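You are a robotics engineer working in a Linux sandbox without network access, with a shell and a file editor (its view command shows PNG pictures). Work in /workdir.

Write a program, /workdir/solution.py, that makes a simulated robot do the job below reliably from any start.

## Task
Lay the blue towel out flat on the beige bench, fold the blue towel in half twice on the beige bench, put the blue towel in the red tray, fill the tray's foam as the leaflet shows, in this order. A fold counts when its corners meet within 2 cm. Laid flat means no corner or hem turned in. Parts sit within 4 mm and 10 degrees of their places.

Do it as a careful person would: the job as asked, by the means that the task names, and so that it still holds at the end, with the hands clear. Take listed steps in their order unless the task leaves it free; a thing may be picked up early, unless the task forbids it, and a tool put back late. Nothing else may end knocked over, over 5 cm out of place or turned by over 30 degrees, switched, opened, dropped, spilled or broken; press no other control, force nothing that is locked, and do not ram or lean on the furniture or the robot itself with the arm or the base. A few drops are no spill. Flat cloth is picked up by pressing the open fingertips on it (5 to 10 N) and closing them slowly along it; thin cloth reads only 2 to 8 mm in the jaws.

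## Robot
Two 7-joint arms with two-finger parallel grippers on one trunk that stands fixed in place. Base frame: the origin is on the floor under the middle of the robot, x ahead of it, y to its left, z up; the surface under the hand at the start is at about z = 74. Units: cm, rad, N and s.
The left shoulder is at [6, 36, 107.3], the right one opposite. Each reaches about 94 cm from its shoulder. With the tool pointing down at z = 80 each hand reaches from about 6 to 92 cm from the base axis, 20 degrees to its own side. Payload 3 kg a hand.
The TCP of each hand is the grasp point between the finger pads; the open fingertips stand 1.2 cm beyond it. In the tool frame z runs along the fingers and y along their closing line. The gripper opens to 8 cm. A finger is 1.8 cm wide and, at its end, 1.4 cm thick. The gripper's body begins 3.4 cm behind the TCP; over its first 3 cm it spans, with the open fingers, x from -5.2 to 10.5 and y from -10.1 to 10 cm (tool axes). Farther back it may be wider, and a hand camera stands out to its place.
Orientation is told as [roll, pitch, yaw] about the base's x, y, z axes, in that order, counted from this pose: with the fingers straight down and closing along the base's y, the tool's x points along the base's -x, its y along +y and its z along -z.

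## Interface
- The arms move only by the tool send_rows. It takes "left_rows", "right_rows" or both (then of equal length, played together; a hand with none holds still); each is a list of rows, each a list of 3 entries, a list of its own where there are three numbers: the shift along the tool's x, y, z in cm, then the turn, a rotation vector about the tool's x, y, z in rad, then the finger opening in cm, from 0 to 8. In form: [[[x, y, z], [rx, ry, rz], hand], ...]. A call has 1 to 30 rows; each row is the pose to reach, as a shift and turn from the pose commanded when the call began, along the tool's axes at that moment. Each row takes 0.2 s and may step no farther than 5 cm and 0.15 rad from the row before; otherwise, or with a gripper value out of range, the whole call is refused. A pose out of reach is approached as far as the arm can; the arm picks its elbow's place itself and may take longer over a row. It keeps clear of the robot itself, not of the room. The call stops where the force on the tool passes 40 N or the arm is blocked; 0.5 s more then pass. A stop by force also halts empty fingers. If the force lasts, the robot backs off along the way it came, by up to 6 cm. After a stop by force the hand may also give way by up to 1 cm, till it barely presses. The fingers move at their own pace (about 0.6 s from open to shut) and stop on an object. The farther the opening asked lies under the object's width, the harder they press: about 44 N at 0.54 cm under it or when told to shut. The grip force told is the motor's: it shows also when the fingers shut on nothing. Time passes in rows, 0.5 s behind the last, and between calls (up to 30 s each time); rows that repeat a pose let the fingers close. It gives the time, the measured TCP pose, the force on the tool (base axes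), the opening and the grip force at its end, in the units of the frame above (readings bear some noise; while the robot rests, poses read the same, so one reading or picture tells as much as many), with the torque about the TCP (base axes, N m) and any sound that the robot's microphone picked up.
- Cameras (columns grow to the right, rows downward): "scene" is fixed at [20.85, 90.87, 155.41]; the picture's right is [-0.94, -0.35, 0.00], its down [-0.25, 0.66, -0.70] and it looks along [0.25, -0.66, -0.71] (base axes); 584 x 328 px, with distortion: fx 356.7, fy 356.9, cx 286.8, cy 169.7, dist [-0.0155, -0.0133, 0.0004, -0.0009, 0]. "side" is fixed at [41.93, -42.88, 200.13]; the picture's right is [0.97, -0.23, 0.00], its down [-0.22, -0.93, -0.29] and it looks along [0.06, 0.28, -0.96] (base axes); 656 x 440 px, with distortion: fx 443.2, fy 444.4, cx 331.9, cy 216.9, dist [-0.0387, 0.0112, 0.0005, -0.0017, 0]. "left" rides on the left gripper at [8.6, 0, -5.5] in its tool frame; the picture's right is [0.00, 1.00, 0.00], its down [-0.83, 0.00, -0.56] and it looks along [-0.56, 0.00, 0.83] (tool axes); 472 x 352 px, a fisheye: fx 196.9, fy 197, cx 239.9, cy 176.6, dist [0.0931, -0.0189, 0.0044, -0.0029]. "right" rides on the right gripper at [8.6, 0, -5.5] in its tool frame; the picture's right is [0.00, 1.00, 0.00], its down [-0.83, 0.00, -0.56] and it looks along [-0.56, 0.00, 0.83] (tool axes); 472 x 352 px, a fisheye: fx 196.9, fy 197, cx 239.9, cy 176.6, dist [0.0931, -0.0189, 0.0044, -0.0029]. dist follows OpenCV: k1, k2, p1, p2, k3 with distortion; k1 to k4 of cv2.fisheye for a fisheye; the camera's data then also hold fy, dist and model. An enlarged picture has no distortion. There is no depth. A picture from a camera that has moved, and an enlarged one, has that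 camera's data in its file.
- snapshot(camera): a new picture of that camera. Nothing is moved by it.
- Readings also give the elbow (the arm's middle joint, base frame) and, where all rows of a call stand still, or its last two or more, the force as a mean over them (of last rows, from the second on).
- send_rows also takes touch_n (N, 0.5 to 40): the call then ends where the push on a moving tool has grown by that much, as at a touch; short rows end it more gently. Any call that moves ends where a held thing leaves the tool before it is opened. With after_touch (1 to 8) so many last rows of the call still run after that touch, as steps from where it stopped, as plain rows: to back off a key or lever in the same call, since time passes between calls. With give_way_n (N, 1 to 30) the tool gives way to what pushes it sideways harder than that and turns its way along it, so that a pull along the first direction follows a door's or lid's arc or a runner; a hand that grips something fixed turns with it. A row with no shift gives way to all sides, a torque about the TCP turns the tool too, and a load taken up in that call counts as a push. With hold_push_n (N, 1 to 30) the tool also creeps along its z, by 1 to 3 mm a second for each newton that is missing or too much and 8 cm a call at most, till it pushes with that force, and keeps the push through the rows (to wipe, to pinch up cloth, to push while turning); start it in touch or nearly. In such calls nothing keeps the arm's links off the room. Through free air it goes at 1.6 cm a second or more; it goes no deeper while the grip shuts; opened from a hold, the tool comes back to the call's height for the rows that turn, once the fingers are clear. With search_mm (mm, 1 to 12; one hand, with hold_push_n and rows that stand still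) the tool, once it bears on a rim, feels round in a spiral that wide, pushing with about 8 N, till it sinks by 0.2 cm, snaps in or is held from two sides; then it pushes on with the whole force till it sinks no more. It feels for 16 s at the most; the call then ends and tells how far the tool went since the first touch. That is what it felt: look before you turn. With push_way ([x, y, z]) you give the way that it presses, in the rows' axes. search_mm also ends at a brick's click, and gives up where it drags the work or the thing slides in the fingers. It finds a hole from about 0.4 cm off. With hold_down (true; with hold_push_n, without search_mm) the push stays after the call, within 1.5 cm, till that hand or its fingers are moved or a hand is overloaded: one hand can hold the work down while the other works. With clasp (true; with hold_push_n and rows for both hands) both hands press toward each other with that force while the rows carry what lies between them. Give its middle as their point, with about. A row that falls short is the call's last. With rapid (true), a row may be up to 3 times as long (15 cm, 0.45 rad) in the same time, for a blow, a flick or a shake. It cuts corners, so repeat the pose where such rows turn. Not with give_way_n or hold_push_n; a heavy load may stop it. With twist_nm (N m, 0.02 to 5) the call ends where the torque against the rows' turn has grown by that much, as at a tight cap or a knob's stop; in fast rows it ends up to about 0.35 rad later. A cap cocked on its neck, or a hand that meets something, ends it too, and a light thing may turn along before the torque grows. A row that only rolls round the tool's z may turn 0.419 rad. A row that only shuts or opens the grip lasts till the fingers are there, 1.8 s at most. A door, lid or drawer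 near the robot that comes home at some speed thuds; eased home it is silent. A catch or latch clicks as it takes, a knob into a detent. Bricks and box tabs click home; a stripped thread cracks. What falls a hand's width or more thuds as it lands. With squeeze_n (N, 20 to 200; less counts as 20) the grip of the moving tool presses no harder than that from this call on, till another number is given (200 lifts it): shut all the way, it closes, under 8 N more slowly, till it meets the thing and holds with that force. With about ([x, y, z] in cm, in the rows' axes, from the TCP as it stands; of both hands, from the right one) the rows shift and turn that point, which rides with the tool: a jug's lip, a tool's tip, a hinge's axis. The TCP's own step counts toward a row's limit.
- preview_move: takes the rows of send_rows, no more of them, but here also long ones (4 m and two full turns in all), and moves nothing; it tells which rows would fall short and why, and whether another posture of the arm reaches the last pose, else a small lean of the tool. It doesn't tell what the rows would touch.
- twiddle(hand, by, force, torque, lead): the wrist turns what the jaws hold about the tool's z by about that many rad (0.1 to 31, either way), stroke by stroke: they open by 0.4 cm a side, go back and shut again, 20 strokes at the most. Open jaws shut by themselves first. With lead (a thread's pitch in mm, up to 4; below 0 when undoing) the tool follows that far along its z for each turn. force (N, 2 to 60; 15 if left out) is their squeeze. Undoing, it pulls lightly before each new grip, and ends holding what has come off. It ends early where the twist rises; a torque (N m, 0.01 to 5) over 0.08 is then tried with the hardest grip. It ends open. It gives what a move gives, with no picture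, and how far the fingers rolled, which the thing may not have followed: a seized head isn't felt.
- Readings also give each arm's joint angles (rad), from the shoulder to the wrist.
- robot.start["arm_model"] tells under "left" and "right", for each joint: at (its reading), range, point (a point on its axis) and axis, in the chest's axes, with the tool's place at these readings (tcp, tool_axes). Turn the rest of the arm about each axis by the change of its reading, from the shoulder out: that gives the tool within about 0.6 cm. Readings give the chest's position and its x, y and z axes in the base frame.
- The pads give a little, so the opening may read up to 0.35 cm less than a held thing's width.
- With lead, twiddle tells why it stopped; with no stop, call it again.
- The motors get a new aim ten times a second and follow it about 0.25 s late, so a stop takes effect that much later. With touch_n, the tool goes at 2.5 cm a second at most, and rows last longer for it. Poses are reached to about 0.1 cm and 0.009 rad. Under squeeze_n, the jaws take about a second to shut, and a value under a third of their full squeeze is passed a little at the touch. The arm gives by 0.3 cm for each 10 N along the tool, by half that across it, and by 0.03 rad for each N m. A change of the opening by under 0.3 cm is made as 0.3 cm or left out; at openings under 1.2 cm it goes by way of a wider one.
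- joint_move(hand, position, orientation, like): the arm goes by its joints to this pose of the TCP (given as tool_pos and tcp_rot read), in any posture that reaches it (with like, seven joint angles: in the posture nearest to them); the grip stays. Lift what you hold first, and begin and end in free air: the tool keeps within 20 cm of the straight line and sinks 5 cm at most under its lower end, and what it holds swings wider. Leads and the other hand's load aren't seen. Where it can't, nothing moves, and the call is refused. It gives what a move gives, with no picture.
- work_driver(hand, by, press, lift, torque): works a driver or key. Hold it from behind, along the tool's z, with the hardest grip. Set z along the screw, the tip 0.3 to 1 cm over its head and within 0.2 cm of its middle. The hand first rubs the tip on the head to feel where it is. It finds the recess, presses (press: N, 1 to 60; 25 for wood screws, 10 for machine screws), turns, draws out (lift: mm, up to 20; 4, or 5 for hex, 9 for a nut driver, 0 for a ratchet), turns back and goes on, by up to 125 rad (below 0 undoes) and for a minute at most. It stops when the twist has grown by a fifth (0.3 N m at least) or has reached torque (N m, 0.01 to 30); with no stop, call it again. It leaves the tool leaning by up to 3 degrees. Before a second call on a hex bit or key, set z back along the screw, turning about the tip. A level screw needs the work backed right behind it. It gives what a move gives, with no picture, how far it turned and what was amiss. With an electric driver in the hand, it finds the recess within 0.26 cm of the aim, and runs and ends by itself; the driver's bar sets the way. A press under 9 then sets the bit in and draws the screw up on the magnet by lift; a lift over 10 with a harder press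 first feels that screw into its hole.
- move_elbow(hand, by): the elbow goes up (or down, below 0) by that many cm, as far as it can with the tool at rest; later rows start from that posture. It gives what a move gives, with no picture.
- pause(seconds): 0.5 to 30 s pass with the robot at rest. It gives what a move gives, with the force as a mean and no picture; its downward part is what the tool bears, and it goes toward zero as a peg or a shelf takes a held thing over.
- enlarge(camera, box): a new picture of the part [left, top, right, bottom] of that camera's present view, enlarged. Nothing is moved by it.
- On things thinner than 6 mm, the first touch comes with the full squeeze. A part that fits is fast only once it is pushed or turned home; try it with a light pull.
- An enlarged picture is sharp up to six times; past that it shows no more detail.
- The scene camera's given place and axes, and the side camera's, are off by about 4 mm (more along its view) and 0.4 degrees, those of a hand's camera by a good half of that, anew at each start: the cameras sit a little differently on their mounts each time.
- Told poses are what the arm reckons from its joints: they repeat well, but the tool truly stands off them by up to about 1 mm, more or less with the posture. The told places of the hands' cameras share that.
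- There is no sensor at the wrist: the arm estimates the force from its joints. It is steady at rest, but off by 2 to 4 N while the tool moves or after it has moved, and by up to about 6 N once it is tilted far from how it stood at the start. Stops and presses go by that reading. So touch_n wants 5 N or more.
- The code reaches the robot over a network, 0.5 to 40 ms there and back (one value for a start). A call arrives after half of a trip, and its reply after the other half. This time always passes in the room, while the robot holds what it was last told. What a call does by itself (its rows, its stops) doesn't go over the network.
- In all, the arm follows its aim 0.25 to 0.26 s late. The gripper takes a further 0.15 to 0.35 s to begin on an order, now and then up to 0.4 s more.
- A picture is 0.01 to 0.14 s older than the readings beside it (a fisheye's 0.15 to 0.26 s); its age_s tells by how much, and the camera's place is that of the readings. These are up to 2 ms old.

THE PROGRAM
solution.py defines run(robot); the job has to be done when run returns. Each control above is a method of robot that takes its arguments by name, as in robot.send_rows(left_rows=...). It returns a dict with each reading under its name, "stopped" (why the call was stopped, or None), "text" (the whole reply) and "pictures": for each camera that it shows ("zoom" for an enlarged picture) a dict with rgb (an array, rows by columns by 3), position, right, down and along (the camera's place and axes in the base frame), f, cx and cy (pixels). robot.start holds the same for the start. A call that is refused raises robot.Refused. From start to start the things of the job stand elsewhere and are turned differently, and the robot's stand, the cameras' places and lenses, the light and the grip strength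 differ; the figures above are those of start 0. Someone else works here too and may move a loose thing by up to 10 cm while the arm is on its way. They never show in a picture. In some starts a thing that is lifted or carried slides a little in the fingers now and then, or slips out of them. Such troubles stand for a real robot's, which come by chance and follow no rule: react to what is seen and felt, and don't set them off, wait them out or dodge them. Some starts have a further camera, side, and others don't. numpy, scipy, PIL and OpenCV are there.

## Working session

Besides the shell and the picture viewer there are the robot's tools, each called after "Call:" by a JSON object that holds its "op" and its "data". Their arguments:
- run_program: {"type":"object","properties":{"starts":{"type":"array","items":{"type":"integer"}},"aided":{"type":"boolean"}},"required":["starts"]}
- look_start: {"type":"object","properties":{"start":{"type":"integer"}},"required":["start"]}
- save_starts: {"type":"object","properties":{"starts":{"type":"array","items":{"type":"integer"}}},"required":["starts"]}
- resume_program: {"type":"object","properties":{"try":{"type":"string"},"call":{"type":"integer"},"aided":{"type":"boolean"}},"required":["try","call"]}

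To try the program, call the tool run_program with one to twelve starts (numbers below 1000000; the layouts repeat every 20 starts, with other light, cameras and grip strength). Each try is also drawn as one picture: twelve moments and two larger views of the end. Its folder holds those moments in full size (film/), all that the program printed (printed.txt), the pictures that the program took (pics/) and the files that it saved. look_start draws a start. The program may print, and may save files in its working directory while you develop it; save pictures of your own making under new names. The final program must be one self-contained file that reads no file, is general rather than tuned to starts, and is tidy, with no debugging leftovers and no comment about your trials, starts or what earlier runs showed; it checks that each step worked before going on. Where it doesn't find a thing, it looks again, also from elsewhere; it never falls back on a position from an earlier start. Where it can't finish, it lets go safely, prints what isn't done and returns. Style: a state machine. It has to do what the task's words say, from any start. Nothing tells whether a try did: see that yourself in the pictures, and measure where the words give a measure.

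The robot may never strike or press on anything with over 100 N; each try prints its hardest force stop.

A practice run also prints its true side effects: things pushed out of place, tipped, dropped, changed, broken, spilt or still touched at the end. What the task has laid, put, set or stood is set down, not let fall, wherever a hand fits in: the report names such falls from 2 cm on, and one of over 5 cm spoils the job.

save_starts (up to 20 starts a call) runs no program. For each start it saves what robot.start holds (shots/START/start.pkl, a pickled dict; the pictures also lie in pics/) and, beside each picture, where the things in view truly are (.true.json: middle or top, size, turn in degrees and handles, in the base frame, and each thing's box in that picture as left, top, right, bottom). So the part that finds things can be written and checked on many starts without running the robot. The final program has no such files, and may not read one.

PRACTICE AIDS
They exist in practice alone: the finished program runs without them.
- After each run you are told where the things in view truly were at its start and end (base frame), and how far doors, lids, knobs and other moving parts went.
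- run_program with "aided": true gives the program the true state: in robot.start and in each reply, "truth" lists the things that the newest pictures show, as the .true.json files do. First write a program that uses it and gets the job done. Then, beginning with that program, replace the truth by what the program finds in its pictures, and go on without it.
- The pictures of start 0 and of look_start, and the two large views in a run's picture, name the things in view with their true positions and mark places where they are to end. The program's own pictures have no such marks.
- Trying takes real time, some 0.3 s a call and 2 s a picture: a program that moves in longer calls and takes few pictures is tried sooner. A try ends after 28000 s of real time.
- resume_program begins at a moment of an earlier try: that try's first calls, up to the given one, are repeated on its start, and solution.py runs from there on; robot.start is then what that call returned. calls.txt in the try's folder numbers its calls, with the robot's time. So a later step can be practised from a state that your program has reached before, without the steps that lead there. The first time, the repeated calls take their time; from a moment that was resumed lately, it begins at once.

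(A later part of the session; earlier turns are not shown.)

```bash
cd /workdir; cat src/3_parts.py
```

```text
# ---------------------------------------------------------------- the bench and its rigid things

class Bench:
    """What is known of the bench, and the handling of the tray and the parts on it."""

    def __init__(self, rig):
        self.rig = rig
        self.paper, self.parts, self.seated = {}, {}, []
        self.tray = self.home = self.leaflet = self.edge = self.end = None
        self.heap, self.carried = np.zeros((0, 3)), None

    # ----- finding things

    def survey(self):
        rig = self.rig
        rig.move(**{h: way(z=112) for h in HANDS})
        rig.move(left=rig.overhead("left", (48, 42), 126))
        for station in ((48, -12), (50, -35), (58, 5)):
            rig.move(hold=1, right=rig.overhead("right", station, 126))
            view = TopView(rig.robot.snapshot(camera="right")["pictures"]["right"], (55, -10), (32, 50), 76, 0.2)
            self.paper["right"] = bench_colour(view)
            reds = view.patches(is_tray(*view.tint(self.paper["right"])), 250, gap=1.0)
            if reds:
                break
        need(reds, "the tray is not in sight")
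        self.tray = vec(*(reds[0].mean(0) - vec(4, 0)), BENCH_Z, 0)
        self.find_tray()
        self.home = self.tray.copy()
        rig.move(hold=1, left=rig.overhead("left", self.tray[:2] + vec(-6, 61), 120))
        view = rig.look("left", self.tray[:2] + vec(0, 65), (27, 34))
        self.paper["left"] = bench_colour(view)
        self.edge, self.end, self.leaflet = find_bench(view, self.paper["left"], self.tray)

    def find_tray(self):
        """Places the tray by its red rim, from above."""
        for offset in ((-5, 0), (-2, 8), (-2, -8)):
            self.rig.move(hold=1, right=[way(z=max(90, self.rig.pos["right"][2])),
                                         self.rig.overhead("right", self.tray[:2] + offset, 120)])
            view = self.rig.look("right", self.tray, (28, 24), 77)
            for rim in view.patches(is_tray(*view.tint(self.paper["right"])), 250, gap=1.5)[:1]:
                pose, misfit = view.match(rim, TRAY, BENCH_Z, np.arange(-0.6, 0.61, 0.1))
                self.tray = pose
                if misfit < 0.5:
                    return
        raise Setback("the tray's rim is not in sight")

    def spot_parts(self, hand, view, wanted):
        """The wanted parts that stand on the bench in a view."""
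        hidden = view.silhouette(posed(LEAFLET, self.leaflet), 0.3) | view.silhouette(posed(TRAY, self.tray), 0.3)
        found = find_parts(view, self.paper[hand], hidden, {part: BENCH_Z for part in wanted})
        return {part: pose for part, pose in found.items() if self.edge < pose[0] < self.edge + 50 and pose[1] < self.end}

    def find_loose(self, wanted):
        """Searches the bench from above for parts that are not in the foam."""
        missing = set(wanted)
        side = self.home[1] + 11.5
        for x, y in ((14, 50), (22, 20), (8, 64), (22, 40), (8, 5)):
            self.withdraw("right")
            self.rig.move(hold=1, left=[way(z=max(90, self.rig.pos["left"][2])),
                                        self.rig.overhead("left", (self.edge + x, side + y), 116)])
            for centre in grid(self.edge + max(x - 7, 11) + vec(0, 19), side + y + vec(-12, 12)).reshape(-1, 2):
                view = self.rig.look("left", centre, (12, 15), 77, 0.07)
                for part, pose in self.spot_parts("left", view, self.loose()).items():
                    if (np.abs(view.cast(pose[:3] + vec(0, 0, 4)) - centre) < vec(11.5, 14.5)).all():
                        self.parts[part] = pose
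                        missing.discard(part)
            if not missing:
                return
        raise Setback("not found standing: " + ", ".join(part.name for part in missing))

    def loose(self):
        return [part for part in LEAFLET_ORDER if part not in self.seated]

    # ----- planning

    def obstacles(self, but=None):
        others = [posed(part.body, pose) for part, pose in self.parts.items() if part is not but]
        wall = grid([self.edge + 47.5], self.home[1] + np.arange(-10, 52, 2), BENCH_Z + np.arange(4, 25, 4)).reshape(-1, 3)
        return np.vstack([posed(LEAFLET, self.leaflet), wall, posed(TRAY, self.tray), self.heap, *others])

    def stance(self, hand, part, pose, hold, play, skews=(0,)):
        """The best waypoint to have a part at a pose between the fingers: (merit, room, waypoint)."""
        twist, tip, level = hold
        obstacles, period = self.obstacles(part), part.period or np.pi / 12
        obstacles = obstacles[norm(obstacles[:, :2] - pose[:2]) < 22]
        options = []
        for turns, skew in product(range(-int(5 / period), int(5 / period) + 1), skews):
            yaw = wrap(pose[3] + twist, period) + period * turns + skew
            grasp = way(pose, pose[2] + level, yaw, leaning(towards(yaw), tip), min(part.width(twist + skew) + 2 * play, 8))
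            cost = strain(hand, grasp)
            if cost < 8:
                clear = room(grasp, obstacles)
                options.append((min(clear, 1.5, 4 * clear - 1.5) - cost - 5 * abs(skew), clear, grasp))
        return max(options, key=lambda option: option[0], default=(-np.inf, -np.inf, None))

    def plan(self, hand, part, goal, shallow=False):
        """Waypoints to take a part and to set it down at a goal, and the least room at either."""
        plans, highest = [], part.waist + 0.35
        skews = (0, -0.4, 0.4) if part.period and goal[2] == BENCH_Z else (0,)
        for twist, tip in product((0, np.pi / 2) if part is BITS else (0,), (0, 0.35, 0.7) if part is OIL else (0, 0.3, -0.3)):
            lowest = max(2.4 if goal[2] == BENCH_Z else 3.35 + 0.6 * abs(tip), part.waist - 0.9, part.height - 3.3 / np.cos(tip))
            for level in [highest] if shallow else np.linspace(lowest, highest, 1 + int((highest - lowest) / 0.3 + 0.5)):
                take = self.stance(hand, part, self.parts[part], (twist, tip, level), 0.5 if shallow else 0.8, skews)
                put = self.stance(hand, part, goal, (twist, tip, level), 0.45)
                merit = take[0] + put[0] - 0.3 * twist - 2 * abs(tip) - (4 if part is OIL else 1.5) * level
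                plans.append((merit, take[2], put[2], min(take[1], put[1])))
        _, grasp, put, clear = max(plans, key=lambda plan: plan[0])
        need(grasp is not None and put is not None, f"the {part.name} is out of reach")
        return grasp, put, clear

    def free_spot(self, hand, part, xs, ys):
        """A handy place in a region that keeps a part away from the others."""
        spots = grid(np.arange(*xs), np.arange(*ys)).reshape(-1, 2)
        gaps = [norm(spots - pose[:2]) - 3 * (OIL in (part, other)) for other, pose in self.parts.items() if other is not part]
        gaps.append(2 * (spots - self.leaflet[:2]) @ -towards(self.leaflet[3]) - 8)
        merit = np.minimum(np.min(gaps, 0), 10) - 0.03 * norm(spots - self.parts[part][:2])
        merit -= 0.5 * np.maximum(37 - norm(spots - SHOULDER[hand][:2]), 0)
        return vec(*spots[merit.argmax()], BENCH_Z, 0)

    def track(self, hand, goal, obstacles, radius):
        """Level points to a goal, over the bench and, where that is cheap, round what stands on it."""
        start = self.rig.aim[hand][:2]
        vias = grid(self.edge + np.arange(4, 28, 3), np.linspace(start[1], goal[1], 7)).reshape(-1, 2)
        sheet, best = posed(LEAFLET[:22], self.leaflet)[:, :2], (np.inf, None)
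        for via in ((start + goal[:2]) / 2, *vias):
            line = np.vstack([np.linspace(a, b, 2 + int(norm(b - a) / 2.5))[1:] for a, b in ((start, via), (via, goal[:2]))])
            tops = ((norm(line[:, None] - obstacles[:, :2]) < radius) * (obstacles[:, 2] - BENCH_Z)).max(1)
            toll = 1 + 0.6 * tops + np.maximum(35 - norm(line - SHOULDER[hand][:2]), 0)
            toll += np.maximum(10 - norm(line[:, None] - sheet).min(1), 0)
            cost = toll @ norm(np.diff(line, axis=0, prepend=[start]))
            best = min(best, (cost, np.vstack([start, line])), key=lambda option: option[0])
        return best[1]

    def travel(self, hand, goal, lowest, part=None):
        """Takes a hand, and the part in it, over a waypoint: at the lowest height, or as much higher as is needed."""
        start, obstacles = self.rig.aim[hand], self.obstacles(part)
        below, radius = (self.carried[2][2] - BENCH_Z, part.body[:, 0].max() + 3) if part else (0, 0)
        line = self.track(hand, goal, obstacles[len(LEAFLET)::3], radius)
        run = np.r_[0, np.cumsum(norm(np.diff(line, axis=0)) + 1e-3)]
        floor = np.array([max(lowest, obstacles[norm(obstacles[:, :2] - xy) < radius, 2].max(initial=0) + below + 1.2) for xy in line])
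        if part:
            floor = np.maximum(floor, (box_distance(line - self.tray[:2], (20, 14)) < 0) * (BENCH_Z + below + 3.8))

        def route(late):
            poses = start + np.outer(np.clip((run / run[-1] - max(late, 0)) / (1 - abs(late)), 0, 1), goal - start)
            poses[:, :2], poses[:, 2], poses[:, 6] = line, floor, self.rig.width[hand]
            for pose in poses:
                while room(pose, obstacles) < 1.0 and pose[2] < lowest + 14:
                    pose[2] += 1
            return poses

        poses = min(map(route, (0, 0.35, -0.35)), key=lambda option: option[:, 2].sum())
        poses[:, 2] = (poses[:, 2] - 0.8 * np.abs(run[:, None] - run)).max(1)
        poses[:, 2], poses[:, 6] = np.maximum(poses[:, 2], start[2] - 0.8 * run), start[6]
        if not part:
            poses = [poses[0], *(in_reach(hand, pose) for pose in poses[:0:-2][::-1]), way(z=lowest)]
        self.rig.move(step=4.9, hold=1, **{hand: poses})

    def withdraw(self, hand):
        """Takes an empty hand up and out to its own side."""
        y = self.home[1] + (66 if hand == "left" else -8)
        rest = way((self.edge + 12, y), 104, 0, (0, 0), 8)
        if norm(self.rig.aim[hand][:3] - rest[:3]) > 1:
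            self.rig.move(**{hand: [way(z=max(90, self.rig.aim[hand][2])), way(z=max(96, self.rig.aim[hand][2])), rest]})

    # ----- handling parts

    def hover(self, part, grasp):
        """The upright waypoint from which to look at a part: over it, or nearer to the robot if something is in the way."""
        obstacles = self.obstacles(part)
        poses = [way(grasp[:2] - AHEAD * back, 87, grasp[3], (0, 0), 8) for back in range(7)]
        return max(poses, key=lambda pose: min(room(pose, obstacles), 1.1))

    def inspect(self, hand, part, goal):
        """Looks at a part and what is round it from close above, with the hand turned to take it."""
        rig = self.rig
        grasp = self.plan(hand, part, goal)[0]
        for _ in range(4):
            if rig.aim[hand][6] < 8:
                rig.fingers(**{hand: 8})
            self.travel(hand, self.hover(part, grasp), 87)
            view = rig.look(hand, grasp, 8, 77, 0.05)
            found = self.spot_parts(hand, view, self.loose())
            need(part in found, f"the {part.name} is not where it was")
            self.parts.update({p: pose for p, pose in found.items() if p is part or norm(pose[:2] - grasp[:2]) < 7})
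            rims = view.patches(is_towel(*view.tint(self.paper[hand])), 15)
            self.heap = np.vstack([self.heap[:0], *(np.c_[rim, np.full(len(rim), z)][::8] for rim in rims for z in (76.5, 78.5))])
            before, grasp = grasp, self.plan(hand, part, goal)[0]
            if norm(grasp[:2] - before[:2]) < 1.5 and abs(grasp[3] - before[3]) < 0.6:
                return

    def take(self, hand, part, goal, shallow=False):
        """Grips a part; gives the waypoint at which to set it down."""
        rig = self.rig
        grasp, put, clear = self.plan(hand, part, goal, shallow)
        print('take', hand[0], part.name[:3], '%.1f' % clear, np.round(grasp[:6], 1), np.round(put[3], 1), end=' ') #DEV
        need(clear > -0.5 or shallow, f"no room to take the {part.name}")
        rig.move(**{hand: [way(grasp, 87, grasp[3], grasp[4:6], 8), way(z=BENCH_Z + part.height + 2, grip=grasp[6])]})
        need(rig.attempt(step=1.5, options={"touch_n": 8}, **{hand: grasp}) or rig.pos[hand][2] < grasp[2] + 0.25,
             f"a finger met something by the {part.name}")
        rig.fingers({"squeeze_n": 40}, **{hand: [0, 0]})
        self.check_held(hand, part, put)
        self.carried = hand, part, filled(way(grip=put[6]), grasp)
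        return put

    def check_held(self, hand, part, put):
        need(abs(self.rig.width[hand] - put[6] + 1) < 0.5, f"the {part.name} is not in the fingers")

    def let_go(self, hand, opening):
        self.carried = None
        self.rig.fingers(**{hand: [opening] * 3})
        self.rig.move(hold=1, **{hand: in_reach(hand, filled(way(z=87), self.rig.aim[hand]))})

    def set_down(self, hand, part, put):
        """Carries a part to a waypoint on the bench and leaves it standing there."""
        rig = self.rig
        self.travel(hand, put, put[2] + 1.5, part)
        self.check_held(hand, part, put)
        if rig.aim[hand][2] > put[2] + 1.9:
            rig.move(**{hand: way(z=put[2] + 1.7)})
        rig.attempt(step=0.4, options={"touch_n": 6}, **{hand: way(z=put[2] - 0.3)})
        print('set %.2f' % (rig.pos[hand][2] - put[2]), rig.width[hand]) #DEV
        self.let_go(hand, put[6])

    def shift(self, hand, part, goal):
        """Stands a part elsewhere on the bench; one that is close to the towel is taken by its very top and eased away first."""
        self.inspect(hand, part, goal)
        pose = self.parts[part]
        close = norm(self.heap[:, :2] - pose[:2]).min(initial=np.inf) < part.width() / 2 + 1
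        put = self.take(hand, part, goal, shallow=close)
        if close:
            obstacles = self.obstacles(part)[:, :2]
            aside = max(pose[:2] + 5 * COMPASS.T, key=lambda xy: norm(obstacles - xy).min())
            self.rig.move(step=1.0, **{hand: [way(z=put[2] + 0.3), way(aside)]})
        self.set_down(hand, part, put)
        self.parts[part] = goal

    # ----- the tray and its foam

    def berth(self):
        """The place, as near to the right as may be, at which the left hand reaches the tray's compartment."""
        pose = self.home - vec(0, 7, 0, 0)
        while norm(posed(COMPARTMENT + vec(9.6, 6.7, 0), pose)[:2] - SHOULDER["left"][:2]) > 88:
            pose[:2] += -0.5 * AHEAD if pose[0] > self.home[0] - 7 else 0.5 * LEFT
        return pose

    def dock(self):
        """The place at which the left hand, upright, reaches all of the foam."""
        pose = self.home.copy()
        while pose[1] < self.leaflet[1] - 15 and (pose[1] < -14 or norm(pocket_of(COUPLING, pose)[:2] - SHOULDER["left"][:2]) > 71.5):
            pose[1] += 0.5
        return pose

    def slide_tray(self, goal):
        """Draws the tray to a place, unless it is there, by the middle of its right wall."""
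        rig = self.rig
        self.find_tray()
        if norm(self.tray[:2] - goal[:2]) < 1.5:
            return
        start, end = (posed([1.0, -11.2, 2.3], pose) for pose in (self.tray, goal))
        self.travel("right", way(start, 88, self.tray[3], (0, 0), 8), 88)
        rig.move(right=way(z=79.5, grip=3.4))
        need(rig.attempt(step=1.0, options={"touch_n": 8}, right=way(z=start[2])), "a finger met the tray's rim")
        rig.fingers({"squeeze_n": 40}, right=[0, 0])
        need(0.1 < rig.width["right"] < 1.5, "the tray's wall is not in the fingers")
        try:
            rig.move(step=1.0, turn=0.04, hold=1, right=way(end, yaw=goal[3]))
        finally:
            self.let_go("right", 3.0)
        self.tray = goal.copy()
        self.find_tray()
        self.parts.update({part: pocket_of(part, self.tray) for part in self.seated})
        need(norm(self.tray[:2] - goal[:2]) < 1.5, "the tray did not follow")

    def gauge_foam(self, hand):
        """Fits the foam's pose and the seat of a hand's camera to views of the empty pockets from several sides."""
        rig, views = self.rig, []
        middle = posed([-11, 0, 0], self.tray)[:2]
        self.travel(hand, way(middle, 92, 0, (0, 0), 8), 92)
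        for turn, offset, z in ((0, 4, 92), (0, 0, 83), (1.5, 4, 90), (2.9, 3, 87)):
            yaw = -SIGN[hand] * turn
            rig.move(hold=2, **{hand: way(middle + towards(yaw) * offset, max(z, 87 if self.seated else 0), yaw, (0, 0), 8)})
            view = rig.look(hand, middle, (6.5, 11), FOAM_Z, 0.04)
            rays = pocket_rays(view, self.tray, self.loose())
            if rays:
                views.append((view.eye, rays, rig.axes[hand]))
        need(len(views) > 2, "the foam's pockets are not in sight")

        def misfit(p):
            tray, errors = vec(p[0], p[1], BENCH_Z, p[2]), [(p[3:] + rig.trim[hand]) * np.repeat([0.7, 30], 3)]
            for eye, rays, axes in views:
                turn = Rotation.from_rotvec(axes @ p[6:]).as_matrix()
                errors.append(pocket_misfit(eye + axes @ p[3:6], {k: r @ turn.T for k, r in rays.items()}, tray))
            return np.concatenate(errors)

        fit = least_squares(misfit, np.r_[self.tray[[0, 1, 3]], np.zeros(6)], loss="soft_l1", f_scale=0.03, x_scale="jac", max_nfev=30)
        print('gauge', fit.x, '%.3f' % np.median(np.abs(fit.fun))) #DEV
        need(np.median(np.abs(fit.fun)) < 0.07, "the foam's pockets do not match")
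        self.tray[[0, 1, 3]] = fit.x[:3]
        rig.trim[hand] = rig.trim[hand] + fit.x[3:]

    def insert(self, hand, part):
        """Takes a part from the bench and seats it in its pocket."""
        rig, pocket = self.rig, pocket_of(part, self.tray)
        self.inspect(hand, part, pocket)
        put = self.take(hand, part, pocket)
        rim = put[2] + FOAM_Z - POCKET_Z
        self.travel(hand, put, put[2] + 1.0, part)
        self.check_held(hand, part, put)
        rig.move(hold=1, **{hand: way(z=rim + 1.0)})
        rig.attempt(step=0.3, options={"touch_n": 8}, **{hand: way(z=put[2] - 0.4)})
        print('in', rig.pos[hand] - put[:3], rig.width[hand], end=' ') #DEV
        if rig.pos[hand][2] > put[2] + 0.5:
            rig.attempt(hold=9, options={"hold_push_n": 10, "search_mm": 5, "push_way": (-rig.axes[hand][2]).tolist()}, **{hand: way()})
            print('  search', rig.pos[hand] - put[:3], rig.force[hand], rig.width[hand], end=' ') #DEV
        need(rig.pos[hand][2] < rim - 0.6, f"the {part.name} does not go into its pocket")
        self.parts[part] = pocket
        self.seated.append(part)
        self.let_go(hand, put[6])

    def seating_error(self, hand, part):
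        """How far a part shows from where it would if it sat on the floor of its pocket."""
        pocket = pocket_of(part, self.tray)
        view = self.rig.look(hand, pocket, 7, POCKET_Z + part.marker[:, 2].mean(), 0.05)
        found = find_parts(view, self.paper[hand], ~view.silhouette(posed(part.marker, pocket), 1.2), {part: POCKET_Z})
        print('seat', found[part][:2] - pocket[:2] if found else None) #DEV
        return norm(found[part][:2] - pocket[:2]) if found else np.inf
```

```bash
cd /workdir; cat src/4_towel.py
```

```text
# ---------------------------------------------------------------- the towel's outline

def evened(rim):
    """A rim smoothed, anticlockwise, in steps of 0.2 cm."""
    if cv2.contourArea(rim.astype(np.float32), True) < 0:
        rim = rim[::-1]
    rim = gaussian_filter1d(rim, 1.5, axis=0, mode="wrap")
    rim = np.vstack([rim, rim[:1]])
    run = np.r_[0, np.cumsum(norm(np.diff(rim, axis=0)))]
    return np.stack([np.interp(np.arange(0, run[-1], 0.2), run, rim[:, k]) for k in (0, 1)], 1)


def area(rim):
    return cv2.contourArea(rim.astype(np.float32))


def bends(rim, span):
    a, b = rim - np.roll(rim, span, 0), np.roll(rim, -span, 0) - rim
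    return np.arctan2(a[:, 0] * b[:, 1] - a[:, 1] * b[:, 0], (a * b).sum(1))


def tips(rim):
    sharp = bends(rim, 5)
    return [i for i in range(len(rim)) if sharp[i] > 0.5 and sharp[i] == sharp.take(range(i - 6, i + 7), mode="wrap").max()]


def hems(rim):
    """Stretches of the rim that may be a whole hem, best first: (score, first index, last index)."""
    sharp, wide = bends(rim, 5), bends(rim, 12)
    found = []
    for i, j in product(tips(rim), repeat=2):
        count = (j - i) % len(rim)
        if 110 < count < 190:
            between = sharp.take(range(i + 8, i + count - 7), mode="wrap")
            rough = (np.maximum(-between - 0.2, 0) + np.maximum(between - 0.6, 0)).sum()
            score = sum(min(wide[k], 1.5) + 0.5 * min(sharp[k], 1.3) for k in (i, j))
            found.append((score - 0.2 * abs(count * 0.2 - 32) - 0.2 * rough, i, j))
    return sorted(found, reverse=True)


def chord(rim, point, direction):
    """Where a line through a point leaves the rim, backward and forward, as distances along it."""
    along = (rim[np.abs((rim - point) @ perp(direction)) < 0.4] - point) @ direction
    need(len(along) > 1 and np.ptp(along) > 2, "the towel is not where its outline suggests")
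    middle = (along.min() + along.max()) / 2
    return along[along < middle].mean(), along[along > middle].mean()


def right_corner(rim, u):
    """Where a rim's far side, along u, meets its right side."""
    ahead, aside = rim @ u, rim @ perp(u)
    x, y = ahead[np.argmax(ahead - aside)], aside[np.argmax(ahead - aside)]
    far, right = (ahead > x - 2) & (np.abs(aside - y - 2.5) < 1.2), (aside < y + 2) & (np.abs(ahead - x + 2.5) < 1.2)
    return u * (np.median(ahead[far]) if far.any() else x) + perp(u) * (np.median(aside[right]) if right.any() else y)


class Rectangle:
    """The rectangle along the sides of a rim; u points roughly ahead and v to the left."""

    def __init__(self, rim):
        self.rim = rim
        self.centre, _, angle = cv2.minAreaRect(rim.astype(np.float32))
        self.u = towards(wrap(np.radians(angle), np.pi / 2))
        for _ in range(2):
            sides = []
            for d in (self.u, perp(self.u), -self.u, -perp(self.u)):
                out, along = (rim - self.centre) @ d, (rim - self.centre) @ perp(d)
                side = (out > 0.3 * out.max()) & (np.abs(along) < 0.33 * np.ptp(along))
                sides.append(np.polyfit(along[side], out[side], 1) if side.sum() > 5 else (0, out.max()))
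            slope, out = np.transpose(sides)
            self.centre = self.centre + self.u * (out[0] - out[2]) / 2 + perp(self.u) * (out[1] - out[3]) / 2
            self.u = towards(heading(self.u) - np.median(slope))
        self.v, self.size = perp(self.u), out[:2] + out[2:]

    def corner_gap(self):
        """How far the rim is from the rectangle's corners, at most."""
        corners = self.centre + grid([-0.5, 0.5], [-0.5, 0.5]).reshape(-1, 2) * self.size @ np.array([self.u, self.v])
        return norm(self.rim[:, None] - corners).min(0).max()


def grooves(view, rim, margin):
    """The area of the dark lines that hems and pleats draw inside a rim, farther in than a margin."""
    inside = cv2.fillPoly(np.zeros(view.seen.shape, np.uint8), [((rim - view.origin) / view.res).astype(np.int32)], 1)
    deep = cv2.distanceTransform(inside, cv2.DIST_L2, 5) * view.res > margin
    shade = np.log(cv2.GaussianBlur(view.rgb[..., 1:].sum(-1) + 20, (0, 0), 1.0))
    groove = cv2.morphologyEx(shade, cv2.MORPH_BLACKHAT, cv2.getStructuringElement(cv2.MORPH_ELLIPSE, (7, 7)))
    return (deep & (groove > 0.05)).sum() * view.res ** 2


# least and most of the short and of the long side, widest gap at a corner, most groove
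NEAT = (((32.0, 35.0), (32.0, 35.0), 1.1, np.inf), ((15.5, 17.5), (32.0, 34.8), 1.3, 1.0), ((15.5, 17.6), (15.5, 17.9), 1.4, 1.0))


def is_neat(view, rim, folds):
    """Whether the towel lies flat, or folded so many times with its corners together."""
    box, (*sides, gap, groove) = Rectangle(rim), NEAT[folds]
    return (all(low < size < high for size, (low, high) in zip(sorted(box.size), sides)) and area(rim) > 0.96 * box.size.prod()
            and box.corner_gap() < gap and grooves(view, rim, 1.8) < groove)


# ---------------------------------------------------------------- handling the towel

ELBOW_OUT = (-0.7, 1.1, 1.4, 2.1, -1.1, 1.4, -0.3)
ELBOW_AHEAD = (-0.3, 0.9, 1.1, 2.6, -2.1, 1.0, 1.3)
ELBOW_UP = (0.0, 0.1, 0.0, 2.1, 0.0, 0.9, 0.0)
ABREAST = {"left": -np.pi / 2, "right": np.pi / 2}
PRESS_Z = BENCH_Z + 1.1
SPLAY = 0.25
V = dict(jut=1.5, nb=3.0, lb=2.3, inset=0.8, sb=3.2) #DEV
TILTS = {"left": 0, "right": 0.33}
OVER = -3
TRAIL = ((0, 91.2), (1, 88.2), (5, 85.7), (13.7, 78.5), (17.2, 76.6))


def pair(centre, z, span, splay=0.0, back=0.0, turn=0.0):
    """Waypoints for both hands abreast, leaning apart and back toward the robot; turn swings the pair round."""
    out = {h: towards(turn + SIGN[h] * np.pi / 2) for h in HANDS}
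    return {h: way(centre + out[h] * span / 2, z, ABREAST[h] + turn, leaning(out[h], splay) + leaning(-AHEAD, back)) for h in HANDS}


def pinning(hand, pin, turn, tilt, gap):
    """The waypoint, one of a pair abreast, at which the far finger's tip rests on a point; tilt lowers the near finger."""
    u = towards(turn)
    yaw, lean = ABREAST[hand] + turn, leaning(SIGN[hand] * perp(u), SPLAY) + leaning(-u, tilt)
    place = pin - frame(yaw, lean) @ vec(0.9, SIGN[hand] * gap / 2, 1.2)
    return way(place, place[2], yaw, lean, gap)


class Towel:
    """The two-handed work on the towel."""

    def __init__(self, rig, bench):
        self.rig, self.bench = rig, bench
        self.centre = self.lane = self.scene = self.hint = None

    def ready(self, like):
        """Puts the arms, well above the bench, in a posture."""
        for hand in HANDS:
            self.rig.move(**{hand: way(z=max(92, self.rig.aim[hand][2]), grip=8)})
            goal = way((self.bench.edge + 17, self.bench.home[1] + 25 + SIGN[hand] * 22), 104, ABREAST[hand] * (like is ELBOW_OUT))
            self.rig.posture(hand, goal, like)

    def stand_back(self):
        """Takes both hands up off the towel, and the left one aside."""
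        rig, paths = self.rig, {}
        for hand, pose in rig.aim.items():
            y = SIGN[hand] * max(SIGN[hand] * pose[1], SIGN[hand] * self.centre[1] + 14)
            up = way((np.clip(pose[0], 44, self.bench.edge + 20), y), max(94, pose[2]), pose[3], (0, 0), pose[6])
            paths[hand] = [way(z=max(pose[2], min(pose[2] + 4, 83))), in_reach(hand, up, 27)]
        paths["left"].append(way((max(46, self.bench.edge + 10), self.lane + 38), 108, -0.9, (0, 0), 8))
        rig.move(**paths)

    def view(self, half=21, height=116):
        """The towel's rim as seen from above."""
        rig, bench = self.rig, self.bench
        self.stand_back()
        for _ in range(3):
            rig.move(hold=1, right=rig.overhead("right", (min(self.centre[0] - 2, bench.edge + 22), self.centre[1]), height))
            view = rig.look("right", self.centre, half, BENCH_Z + 0.2)
            rims = view.patches(is_towel(*view.tint(bench.paper["right"])), 30)
            if rims:
                middle = (rims[0].min(0) + rims[0].max(0)) / 2
                whole = np.abs(rims[0] - self.centre).max() < half + 0.5
                self.centre = middle
                if whole:
                    self.scene = view
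                    return evened(rims[0])
            half, height = half + 6, min(height + 8, 126)
        raise Setback("the towel is not in sight")

    def reachable(self, *pairs):
        return {h: [in_reach(h, filled(p[h], self.rig.aim[h]), 27) for p in pairs] for h in HANDS}

    def sweep(self, *pairs, **arguments):
        """Moves both hands, with the towel, through pairs of waypoints."""
        self.rig.move(**self.reachable(*pairs), **arguments)

    # ----- taking hold

    def stances(self, hand, xy, yaw, opening):
        """Ways to set open fingertips on a point, square to a yaw and clear of the things around: (cost, waypoint)."""
        obstacles, found = self.bench.obstacles(), []
        for quarter, lean in product((-1, 0, 1, 2), (0, -0.25, 0.25, 0.5)):
            turn = ABREAST[hand] + wrap(yaw + quarter * np.pi / 2 - ABREAST[hand])
            pose = way(xy, PRESS_Z + 0.7 * abs(lean), turn, leaning(towards(turn), lean), opening)
            if room(pose, obstacles) > 0.5 and 25 < norm(stretch_of(hand, pose)) < 71.3:
                found.append((abs(turn - ABREAST[hand]) + 2 * abs(lean) + lean + 0.8 * abs(quarter), pose))
        return found

    def approach(self, grasps):
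        """Paths that bring the hands from well above to just over their grasps, the right one ahead of the left."""
        paths = {}
        for hand, grasp in grasps.items():
            start, top = self.rig.aim[hand], 103 if hand == "left" and grasp[0] > self.bench.leaflet[0] - 12 else 90
            high, low = (in_reach(hand, filled(way(z=min(z, start[2])), grasp), 27) for z in (top, 84))
            paths[hand] = [high if hand == "right" else 0.7 * start + 0.3 * high, high, low, filled(way(z=grasp[2] + 2), grasp)]
        return paths

    def press(self, grasps):
        """Brings the fingertips down on the towel."""
        rig = self.rig
        rig.move(**{h: filled(way(z=g[2] + 0.9), g) for h, g in grasps.items()})
        rig.rub(step=0.25, hold=1, **grasps)
        print('  press', [(round(rig.pos[h][2] - g[2], 2), round(rig.force[h][2])) for h, g in grasps.items()], end='') #DEV

    def pinch(self, grasps):
        """Gathers a ridge of cloth between the fingers and lifts it a little."""
        self.press(grasps)
        closing = {h: [filled(way(grip=gap), g) for gap in (*np.linspace(g[6], 1.4, 5)[1:], 0, 0, 0)] for h, g in grasps.items()}
        self.rig.rub(options={"squeeze_n": 200}, **closing)
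        self.lift(list(grasps), vec(0, 0))

    def lift(self, hands, shift):
        rig = self.rig
        if max(rig.width[h] for h in hands) > 0.5:
            rig.fingers(**{h: 0 for h in hands})
        rig.rub(step=1.0, **{h: way(rig.aim[h][:2] + shift, BENCH_Z + 4.5, grip=0) for h in hands})
        print(' lifted', [rig.width[h] for h in hands]) #DEV
        need(min(rig.width[h] for h in hands) > 0.12, "a hand missed the towel")

    def tauten(self, poses, spans):
        """Draws the hands apart, through the waypoints that poses gives for each span, till the towel pulls; gives the span before."""
        rig, pulls = self.rig, []
        for span in spans:
            self.sweep(poses(span), hold=1)
            pulls.append((rig.force["right"] - rig.force["left"]) @ unit(rig.pos["left"] - rig.pos["right"]))
            if pulls[-1] - pulls[0] > 5:
                break
        print('  span %.1f' % span, np.round(pulls).astype(int)) #DEV
        return spans[len(pulls) - 2]

    # ----- laying it flat

    def hem_grasps(self, rim):
        """Grasps at the ends of the best hem that both hands can get at, and the turns that bring the hem across; or None."""
        for _, *ends in hems(rim)[:4]:
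            options, turns = [], {}
            for hand, (k, sense) in zip(HANDS, sorted(zip(ends, (1, -1)), key=lambda end: -rim[end[0], 1])):
                along = unit(rim[(k + sense * 22) % len(rim)] - rim[(k + sense * 3) % len(rim)])
                turns[hand] = wrap(heading(along) - ABREAST[hand])
                options.append(self.stances(hand, rim[k] + 1.8 * along + 1.5 * sense * perp(along), ABREAST[hand] + turns[hand], 4.0))
            for left, right in sorted(product(*options), key=lambda both: both[0][0] + both[1][0])[:12]:
                grasps = {"left": left[1], "right": right[1]}
                apart = min(room(left[1], shell(right[1])), room(right[1], shell(left[1])))
                if apart > 1.5 and self.rig.feasible(**self.approach(grasps)):
                    print('  hem %.1f' % _, [np.round(g[:6] - [self.bench.edge, self.lane, 74, 0, 0, 0], 1) for g in grasps.values()]) #DEV
                    return grasps, turns

    def spread(self, grasps, turns):
        """Lifts the towel by the ends of a hem and lays it toward the robot, till that hem hangs over the bench's edge."""
        self.rig.move(**self.approach(grasps))
        self.pinch(grasps)
        yaws = {h: np.clip(g[3] - turns[h], *sorted((0, ABREAST[h]))) for h, g in grasps.items()}

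        def held(x, z, span, back=0.0):
            return {h: filled(way(yaw=yaws[h]), p) for h, p in pair(vec(self.bench.edge + x, self.lane), z, span, back=back).items()}

        self.sweep({h: way(z=86) for h in HANDS}, held(22, 109, 19))
        span = self.tauten(lambda s: held(22, 109, s), (20, 22.5, 24.5, 26, 27, 28, 29, 30))
        self.sweep(held(36, 107, span, 0.45), hold=3)
        self.sweep(held(35, 103, span, 0.45), held(28, 99, span, 0.2), held(8, 81, span), held(OVER, 78.5, span), step=2.5, hold=1)
        self.rig.fingers(left=[2, 4, 5, 5], right=[2, 4, 5, 5])
        self.centre = vec(self.bench.edge + 14, self.lane)

    def draw_out(self, rim):
        """Draws the towel away from the robot under two fingertips on its far hem, which pulls it straight."""
        box, obstacles, grasps, goals = Rectangle(rim), self.bench.obstacles(), {}, {}
        for hand in HANDS:
            for aside in SIGN[hand] * np.arange(14.5, 3, -1):
                goals[hand] = in_reach(hand, way((self.bench.edge + TOWEL_SIDE + 1.2, self.lane + aside), PRESS_Z, 0, (0, 0), 0.5))
                if room(goals[hand], obstacles) > 1:
                    break
            point = box.centre + box.v * aside
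            goals[hand][2] += 0.1 + 0.7 * norm(goals[hand][4:6])
            grasps[hand] = filled(way(point + box.u * (chord(rim, point, box.u)[1] - 1.6)), goals[hand])
        self.rig.move(**self.approach(grasps))
        self.press(grasps)
        self.rig.rub(step=0.8, hold=1, **goals)
        print(' drawn', [self.rig.force[h] for h in HANDS], aside) #DEV
        self.centre = vec(self.bench.edge + 19, self.lane)

    def shake_out(self, rim):
        """Hangs the towel by the sharpest corner that a hand can get at and trails it out on the bench."""
        rig, sharp, edge = self.rig, bends(rim, 10), self.bench.edge
        options = []
        for k, hand in product(tips(rim), HANDS):
            inward = unit(rim[(k + 10) % len(rim)] + rim[k - 10] - 2 * rim[k])
            point = rim[k] + 2.6 * inward
            if point[0] > edge + 2:
                options += [(0.3 * cost - sharp[k] + 0.04 * norm(point - self.hint), hand, grasp)
                            for cost, grasp in self.stances(hand, point, heading(inward), 3.6)]
        for _, hand, grasp in sorted(options, key=lambda option: option[0])[:12]:
            if rig.feasible(**self.approach({hand: grasp})):
                break
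        else:
            raise Setback("no corner of the towel can be got at")
        print('  tip', hand, np.round(grasp[:6] - [edge, self.lane, 74, 0, 0, 0], 1)) #DEV
        if hand == "left":
            self.bench.withdraw("right")
        rig.move(**{hand: [*self.approach({hand: grasp})[hand][:-1], way(z=grasp[2] + 3)]})
        rig.attempt(step=0.25, options={"touch_n": 6}, **{hand: grasp})
        grasp[2] = max(grasp[2], rig.pos[hand][2] - 0.3)
        self.pinch({hand: grasp})
        far, near = (vec(edge + x, self.lane + y) for x, y in ((min(30, 72 - edge), 15), (8, -15)))
        path = [way(rig.aim[hand], 96), way(far, 122, ABREAST[hand], (0, 0)), way(far, 118), way(0.9 * far + 0.1 * near, 110), way(near, 78)]
        rig.move(step=3, **{hand: [in_reach(hand, filled(p, rig.aim[hand] * [1, 1, 1, 0, 0, 0, 1] + [0, 0, 0, ABREAST[hand], 0, 0, 0]), 27) for p in path]})
        rig.fingers(**{hand: [2, 4, 5, 5]})
        self.centre = (far + near) / 2

    def put_down(self):
        """Lays whatever the hands hold of the towel on the bench."""
        rig = self.rig
        hands = [h for h in HANDS if rig.aim[h][6] == 0]
        if any(rig.width[h] > 0.12 and rig.pos[h][2] > 81 for h in hands):
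            middle = np.mean([rig.aim[h][:3] for h in hands], 0)
            ahead = min(8 + 0.6 * (middle[2] - 78), 24)
            shifts = (vec(self.bench.edge + x, self.lane, z) - middle for x, z in ((ahead, middle[2]), (8, 78.5)))
            poses = [{h: filled(way(rig.aim[h][:2] + shift[:2], rig.aim[h][2] + shift[2]), rig.aim[h]) for h in hands} for shift in shifts]
            rig.attempt(step=3, **{h: [in_reach(h, p[h], 27) for p in poses] for h in hands})
            self.centre = vec(self.bench.edge + 16, self.lane)

    # ----- folding

    def strip_place(self):
        """The middle and heading for the doubled towel, so that one corner juts over the bench's edge and the hands have room at both ends."""
        bench = self.bench
        side, obstacles, options = bench.berth()[1] + 11.5, bench.obstacles(), []
        for y, turn in product(side + np.arange(10, 30), np.arange(-0.55, -0.2, 0.05)):
            u, v = towards(turn), perp(towards(turn))
            end = vec(bench.edge - V['jut'] + turn, y) + v * TOWEL_SIDE / 4
            grips = {h: pinning(h, vec(*(end + u * 2.5 + SIGN[h] * v * 7.6), BENCH_Z), turn, TILTS[h], 2) for h in HANDS}
            margins = (*((norm(stretch_of(h, grips[h])) - 24) / 2 for h in HANDS), y + TOWEL_SIDE * u[1] - side - 1,
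                       room(pair(end + u * 31, 77, 13.4, SPLAY, turn=turn)["left"], obstacles))
            options.append((min(*margins, 2) - abs(turn + 0.35) - 0.01 * y, end + u * TOWEL_SIDE / 2, turn, margins))
        print('  place', np.round(max(options, key=lambda option: option[0])[3], 1)) #DEV
        return max(options, key=lambda option: option[0])[1:3]

    def fold_once(self, rim):
        """Lifts the flat towel by the ends of its midline, swings it round and lays it down doubled, moving to the left."""
        bench, box = self.bench, Rectangle(rim)
        bench.edge = find_edge(self.scene, bench.paper["right"], bench.edge + 1.5, 3, self.lane + np.arange(-18, 18))
        right, left = chord(rim, box.centre, box.v)
        middle, span, turn = box.centre + box.v * (left + right) / 2, left - right - 2.8, heading(box.u)
        goal, slant = self.strip_place()
        grasps = {h: filled(p, way(grip=4.4)) for h, p in pair(middle, PRESS_Z, span, turn=turn).items()}
        self.rig.move(**self.approach(grasps))
        self.pinch(grasps)
        self.sweep(pair(middle, 86, span - 1, turn=turn), pair(middle, 93, span - 1.2), step=2.5)
        span = self.tauten(lambda s: pair(middle, 93, s), span + vec(-0.8, -0.2, 0.4, 1.0))
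        forward = perp(towards(slant))
        start = goal - forward * 11
        for turn in slant + np.pi / 2 * vec(1, -1) * (1 if goal[1] < -2 else -1):
            swing = [pair(middle + (start - middle) * k, 93, span - 0.3, turn=turn * k) for k in np.linspace(0, 1, 7)[1:]]
            laying = [pair(start + forward * run, z, span, turn=turn) for run, z in TRAIL]
            if self.rig.feasible(**self.reachable(*swing[1::2], *laying[::2], pair(goal + forward * 9, 77, span, turn=turn))):
                break
            print('not', turn, self.rig.preview[:300]) #DEV
        self.sweep(*swing, turn=0.1, hold=3)
        self.sweep(*laying, step=2)
        self.lay_down(forward, 0.0)
        self.centre = goal

    def lay_down(self, forward, thickness, opening=4.0):
        """Lowers the held cloth and opens the leading fingers."""
        rig = self.rig
        rig.rub(step=0.3, **{h: way(z=PRESS_Z + 0.55 + thickness + 0.7 * norm(rig.aim[h][4:6])) for h in HANDS})
        if V.get('pics') and thickness: rig.robot.enlarge(camera='right', box=[110, 100, 370, 270]); rig.robot.tw('down') #DEV
        rig.rub(hold=1, **{h: [in_reach(h, filled(way(rig.aim[h][:2] + forward * gap / 2, grip=gap), rig.aim[h]), 0)
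                               for gap in np.linspace(0.2, 1, 5) * opening] for h in HANDS})

    def scoop(self, rim, bites, tilts, thickness):
        """Takes every layer of the near end at both corners: one finger of each hand pins it and the other pushes it against that."""
        rig, box = self.rig, Rectangle(rim)
        turn, end = heading(box.u), box.centre - box.u * (box.size[0] / 2 - 3)
        sides = dict(zip(HANDS[::-1], chord(rim, end, box.v)))
        pins = {}
        for hand, aside in sides.items():
            hem = chord(rim, end + box.v * (aside - SIGN[hand] * 2.3), box.u)[0]
            pins[hand] = vec(*(end + box.u * (hem + bites[hand]) + box.v * (aside - SIGN[hand] * V['inset'])), BENCH_Z + thickness)

        def poses(hand, shares, up):
            gaps = [1.3 + bites[hand] * share for share in shares]
            return [pinning(hand, pins[hand] + vec(0, 0, up), turn, tilts[hand] or 1.05 * thickness / (gap + 1.4), gap) for gap in gaps]

        hover = {h: poses(h, [1], 3)[0] for h in HANDS}
        rig.posture("right", filled(way(hover["right"][:2] + box.u * 3, 88), hover["right"]), ELBOW_AHEAD)
        high = filled(way(hover["left"][:2] + box.u * 6 + box.v * 3, 90), hover["left"])
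        rig.move(left=[high, hover["left"]], right=[way(grip=hover["right"][6]), hover["right"]])
        self.press({h: poses(h, [1], -0.25)[0] for h in HANDS})
        if V.get('pics'): rig.robot.enlarge(camera='right', box=[110, 100, 370, 270]) #DEV
        shut = {h: [filled(way(grip=0), poses(h, [-0.2], up)[0]) for up in (-0.1, 0, 0.1, 0.2)] for h in HANDS}
        rig.rub(options={"squeeze_n": 200}, **{h: poses(h, np.linspace(1, 0, 6)[1:], -0.25) + shut[h] for h in HANDS})
        rig.fingers(left=0, right=0)
        self.lift(HANDS, box.u * 2.8)
        if V.get('pics'): rig.robot.enlarge(camera='right', box=[110, 100, 370, 270]); rig.robot.tw('lifted') #DEV
        return sides["left"] - sides["right"] - 2 * V['inset'] - 1.4

    def far_corner(self, box, expected):
        """Where the right hand, on its way there, sees the doubled towel's far right corner."""
        view = self.rig.look("right", expected + box.v * 2, 7, BENCH_Z + 0.25, 0.07)
        around = box_distance((view.xy - expected) @ np.array([box.u, box.v]).T - (0, 2), (5, 5)) < 0
        rims = view.patches(is_towel(*view.tint(self.bench.paper["right"])) & around, 12)
        corner = right_corner(rims[0], box.u) if rims else expected
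        print('  corner', corner - expected) #DEV
        return corner if norm(corner - expected) < 3 else expected

    def fold_twice(self, rim):
        """Carries the jutting end of the doubled towel over onto its far end."""
        box, bites = Rectangle(rim), {"left": V['lb'], "right": V['nb']}
        turn, corner = heading(box.u), right_corner(rim, box.u)
        print('  jut %.2f' % (self.bench.edge - rim[:, 0].min()), 'edge %.2f' % (self.bench.edge - self.rig.robot.edge)) #DEV
        span = self.scoop(rim, bites, TILTS, 0.26)

        def arc(*points):
            end = corner + box.v * (span / 2 + V['inset'] + 0.7) - box.u * 0.5
            return ({h: pair(end - box.u * (short + bites[h]), z, span, SPLAY, turn=turn)[h] for h in HANDS} for short, z in points)

        self.sweep(*arc((20, 84.2), (14.2, 88.2), (10, 87.1), (6, 84)), step=1.5, hold=2)
        corner = self.far_corner(box, corner)
        if V.get('pics'): self.rig.robot.tw('arc'); print('   seen', corner - self.rig.robot.o[:2]) #DEV
        self.sweep(*arc((1.5, 79.2), (0, 77.4)), step=1.5)
        self.lay_down(box.u, 0.45)
        self.centre = box.centre + box.u * 8.3

    # ----- stowing

    def stow(self, rim):
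        """Scoops up both ends of the last crease and trails the folded towel into the tray's compartment."""
        box, tray = Rectangle(rim), self.bench.tray
        span = self.scoop(rim, dict.fromkeys(HANDS, V['sb']), dict.fromkeys(HANDS, 0), 0.5)
        goal, u = posed(COMPARTMENT, tray)[:2], towards(tray[3])

        def held(ahead, z, span):
            return pair(goal + u * ahead, z, span, SPLAY, turn=tray[3])

        self.sweep(*(pair(box.centre + box.u * ahead, z, span, SPLAY, turn=heading(box.u)) for ahead, z in ((1, 86), (5, 92), (5, 97))), step=2.5)
        self.sweep(held(5, 97, span - 0.5), step=3.5)
        span = self.tauten(lambda s: held(5, 97, s), span + vec(-0.5, 0.1, 0.7, 1.3))
        self.sweep(held(9.4, 93, span), step=2, hold=3)
        if V.get('pics'): self.rig.robot.enlarge(camera='right', box=[110, 40, 370, 270]); self.rig.robot.tw('hung') #DEV
        self.sweep(*(held(ahead, z, span) for ahead, z in ((9.4, 91), (8.2, 88.8), (4.6, 85.2), (-3.2, 79.2), (-6.3, 77.8))), step=1.2)
        self.lay_down(-u, 0.9, 3.0)
        self.centre = goal
```

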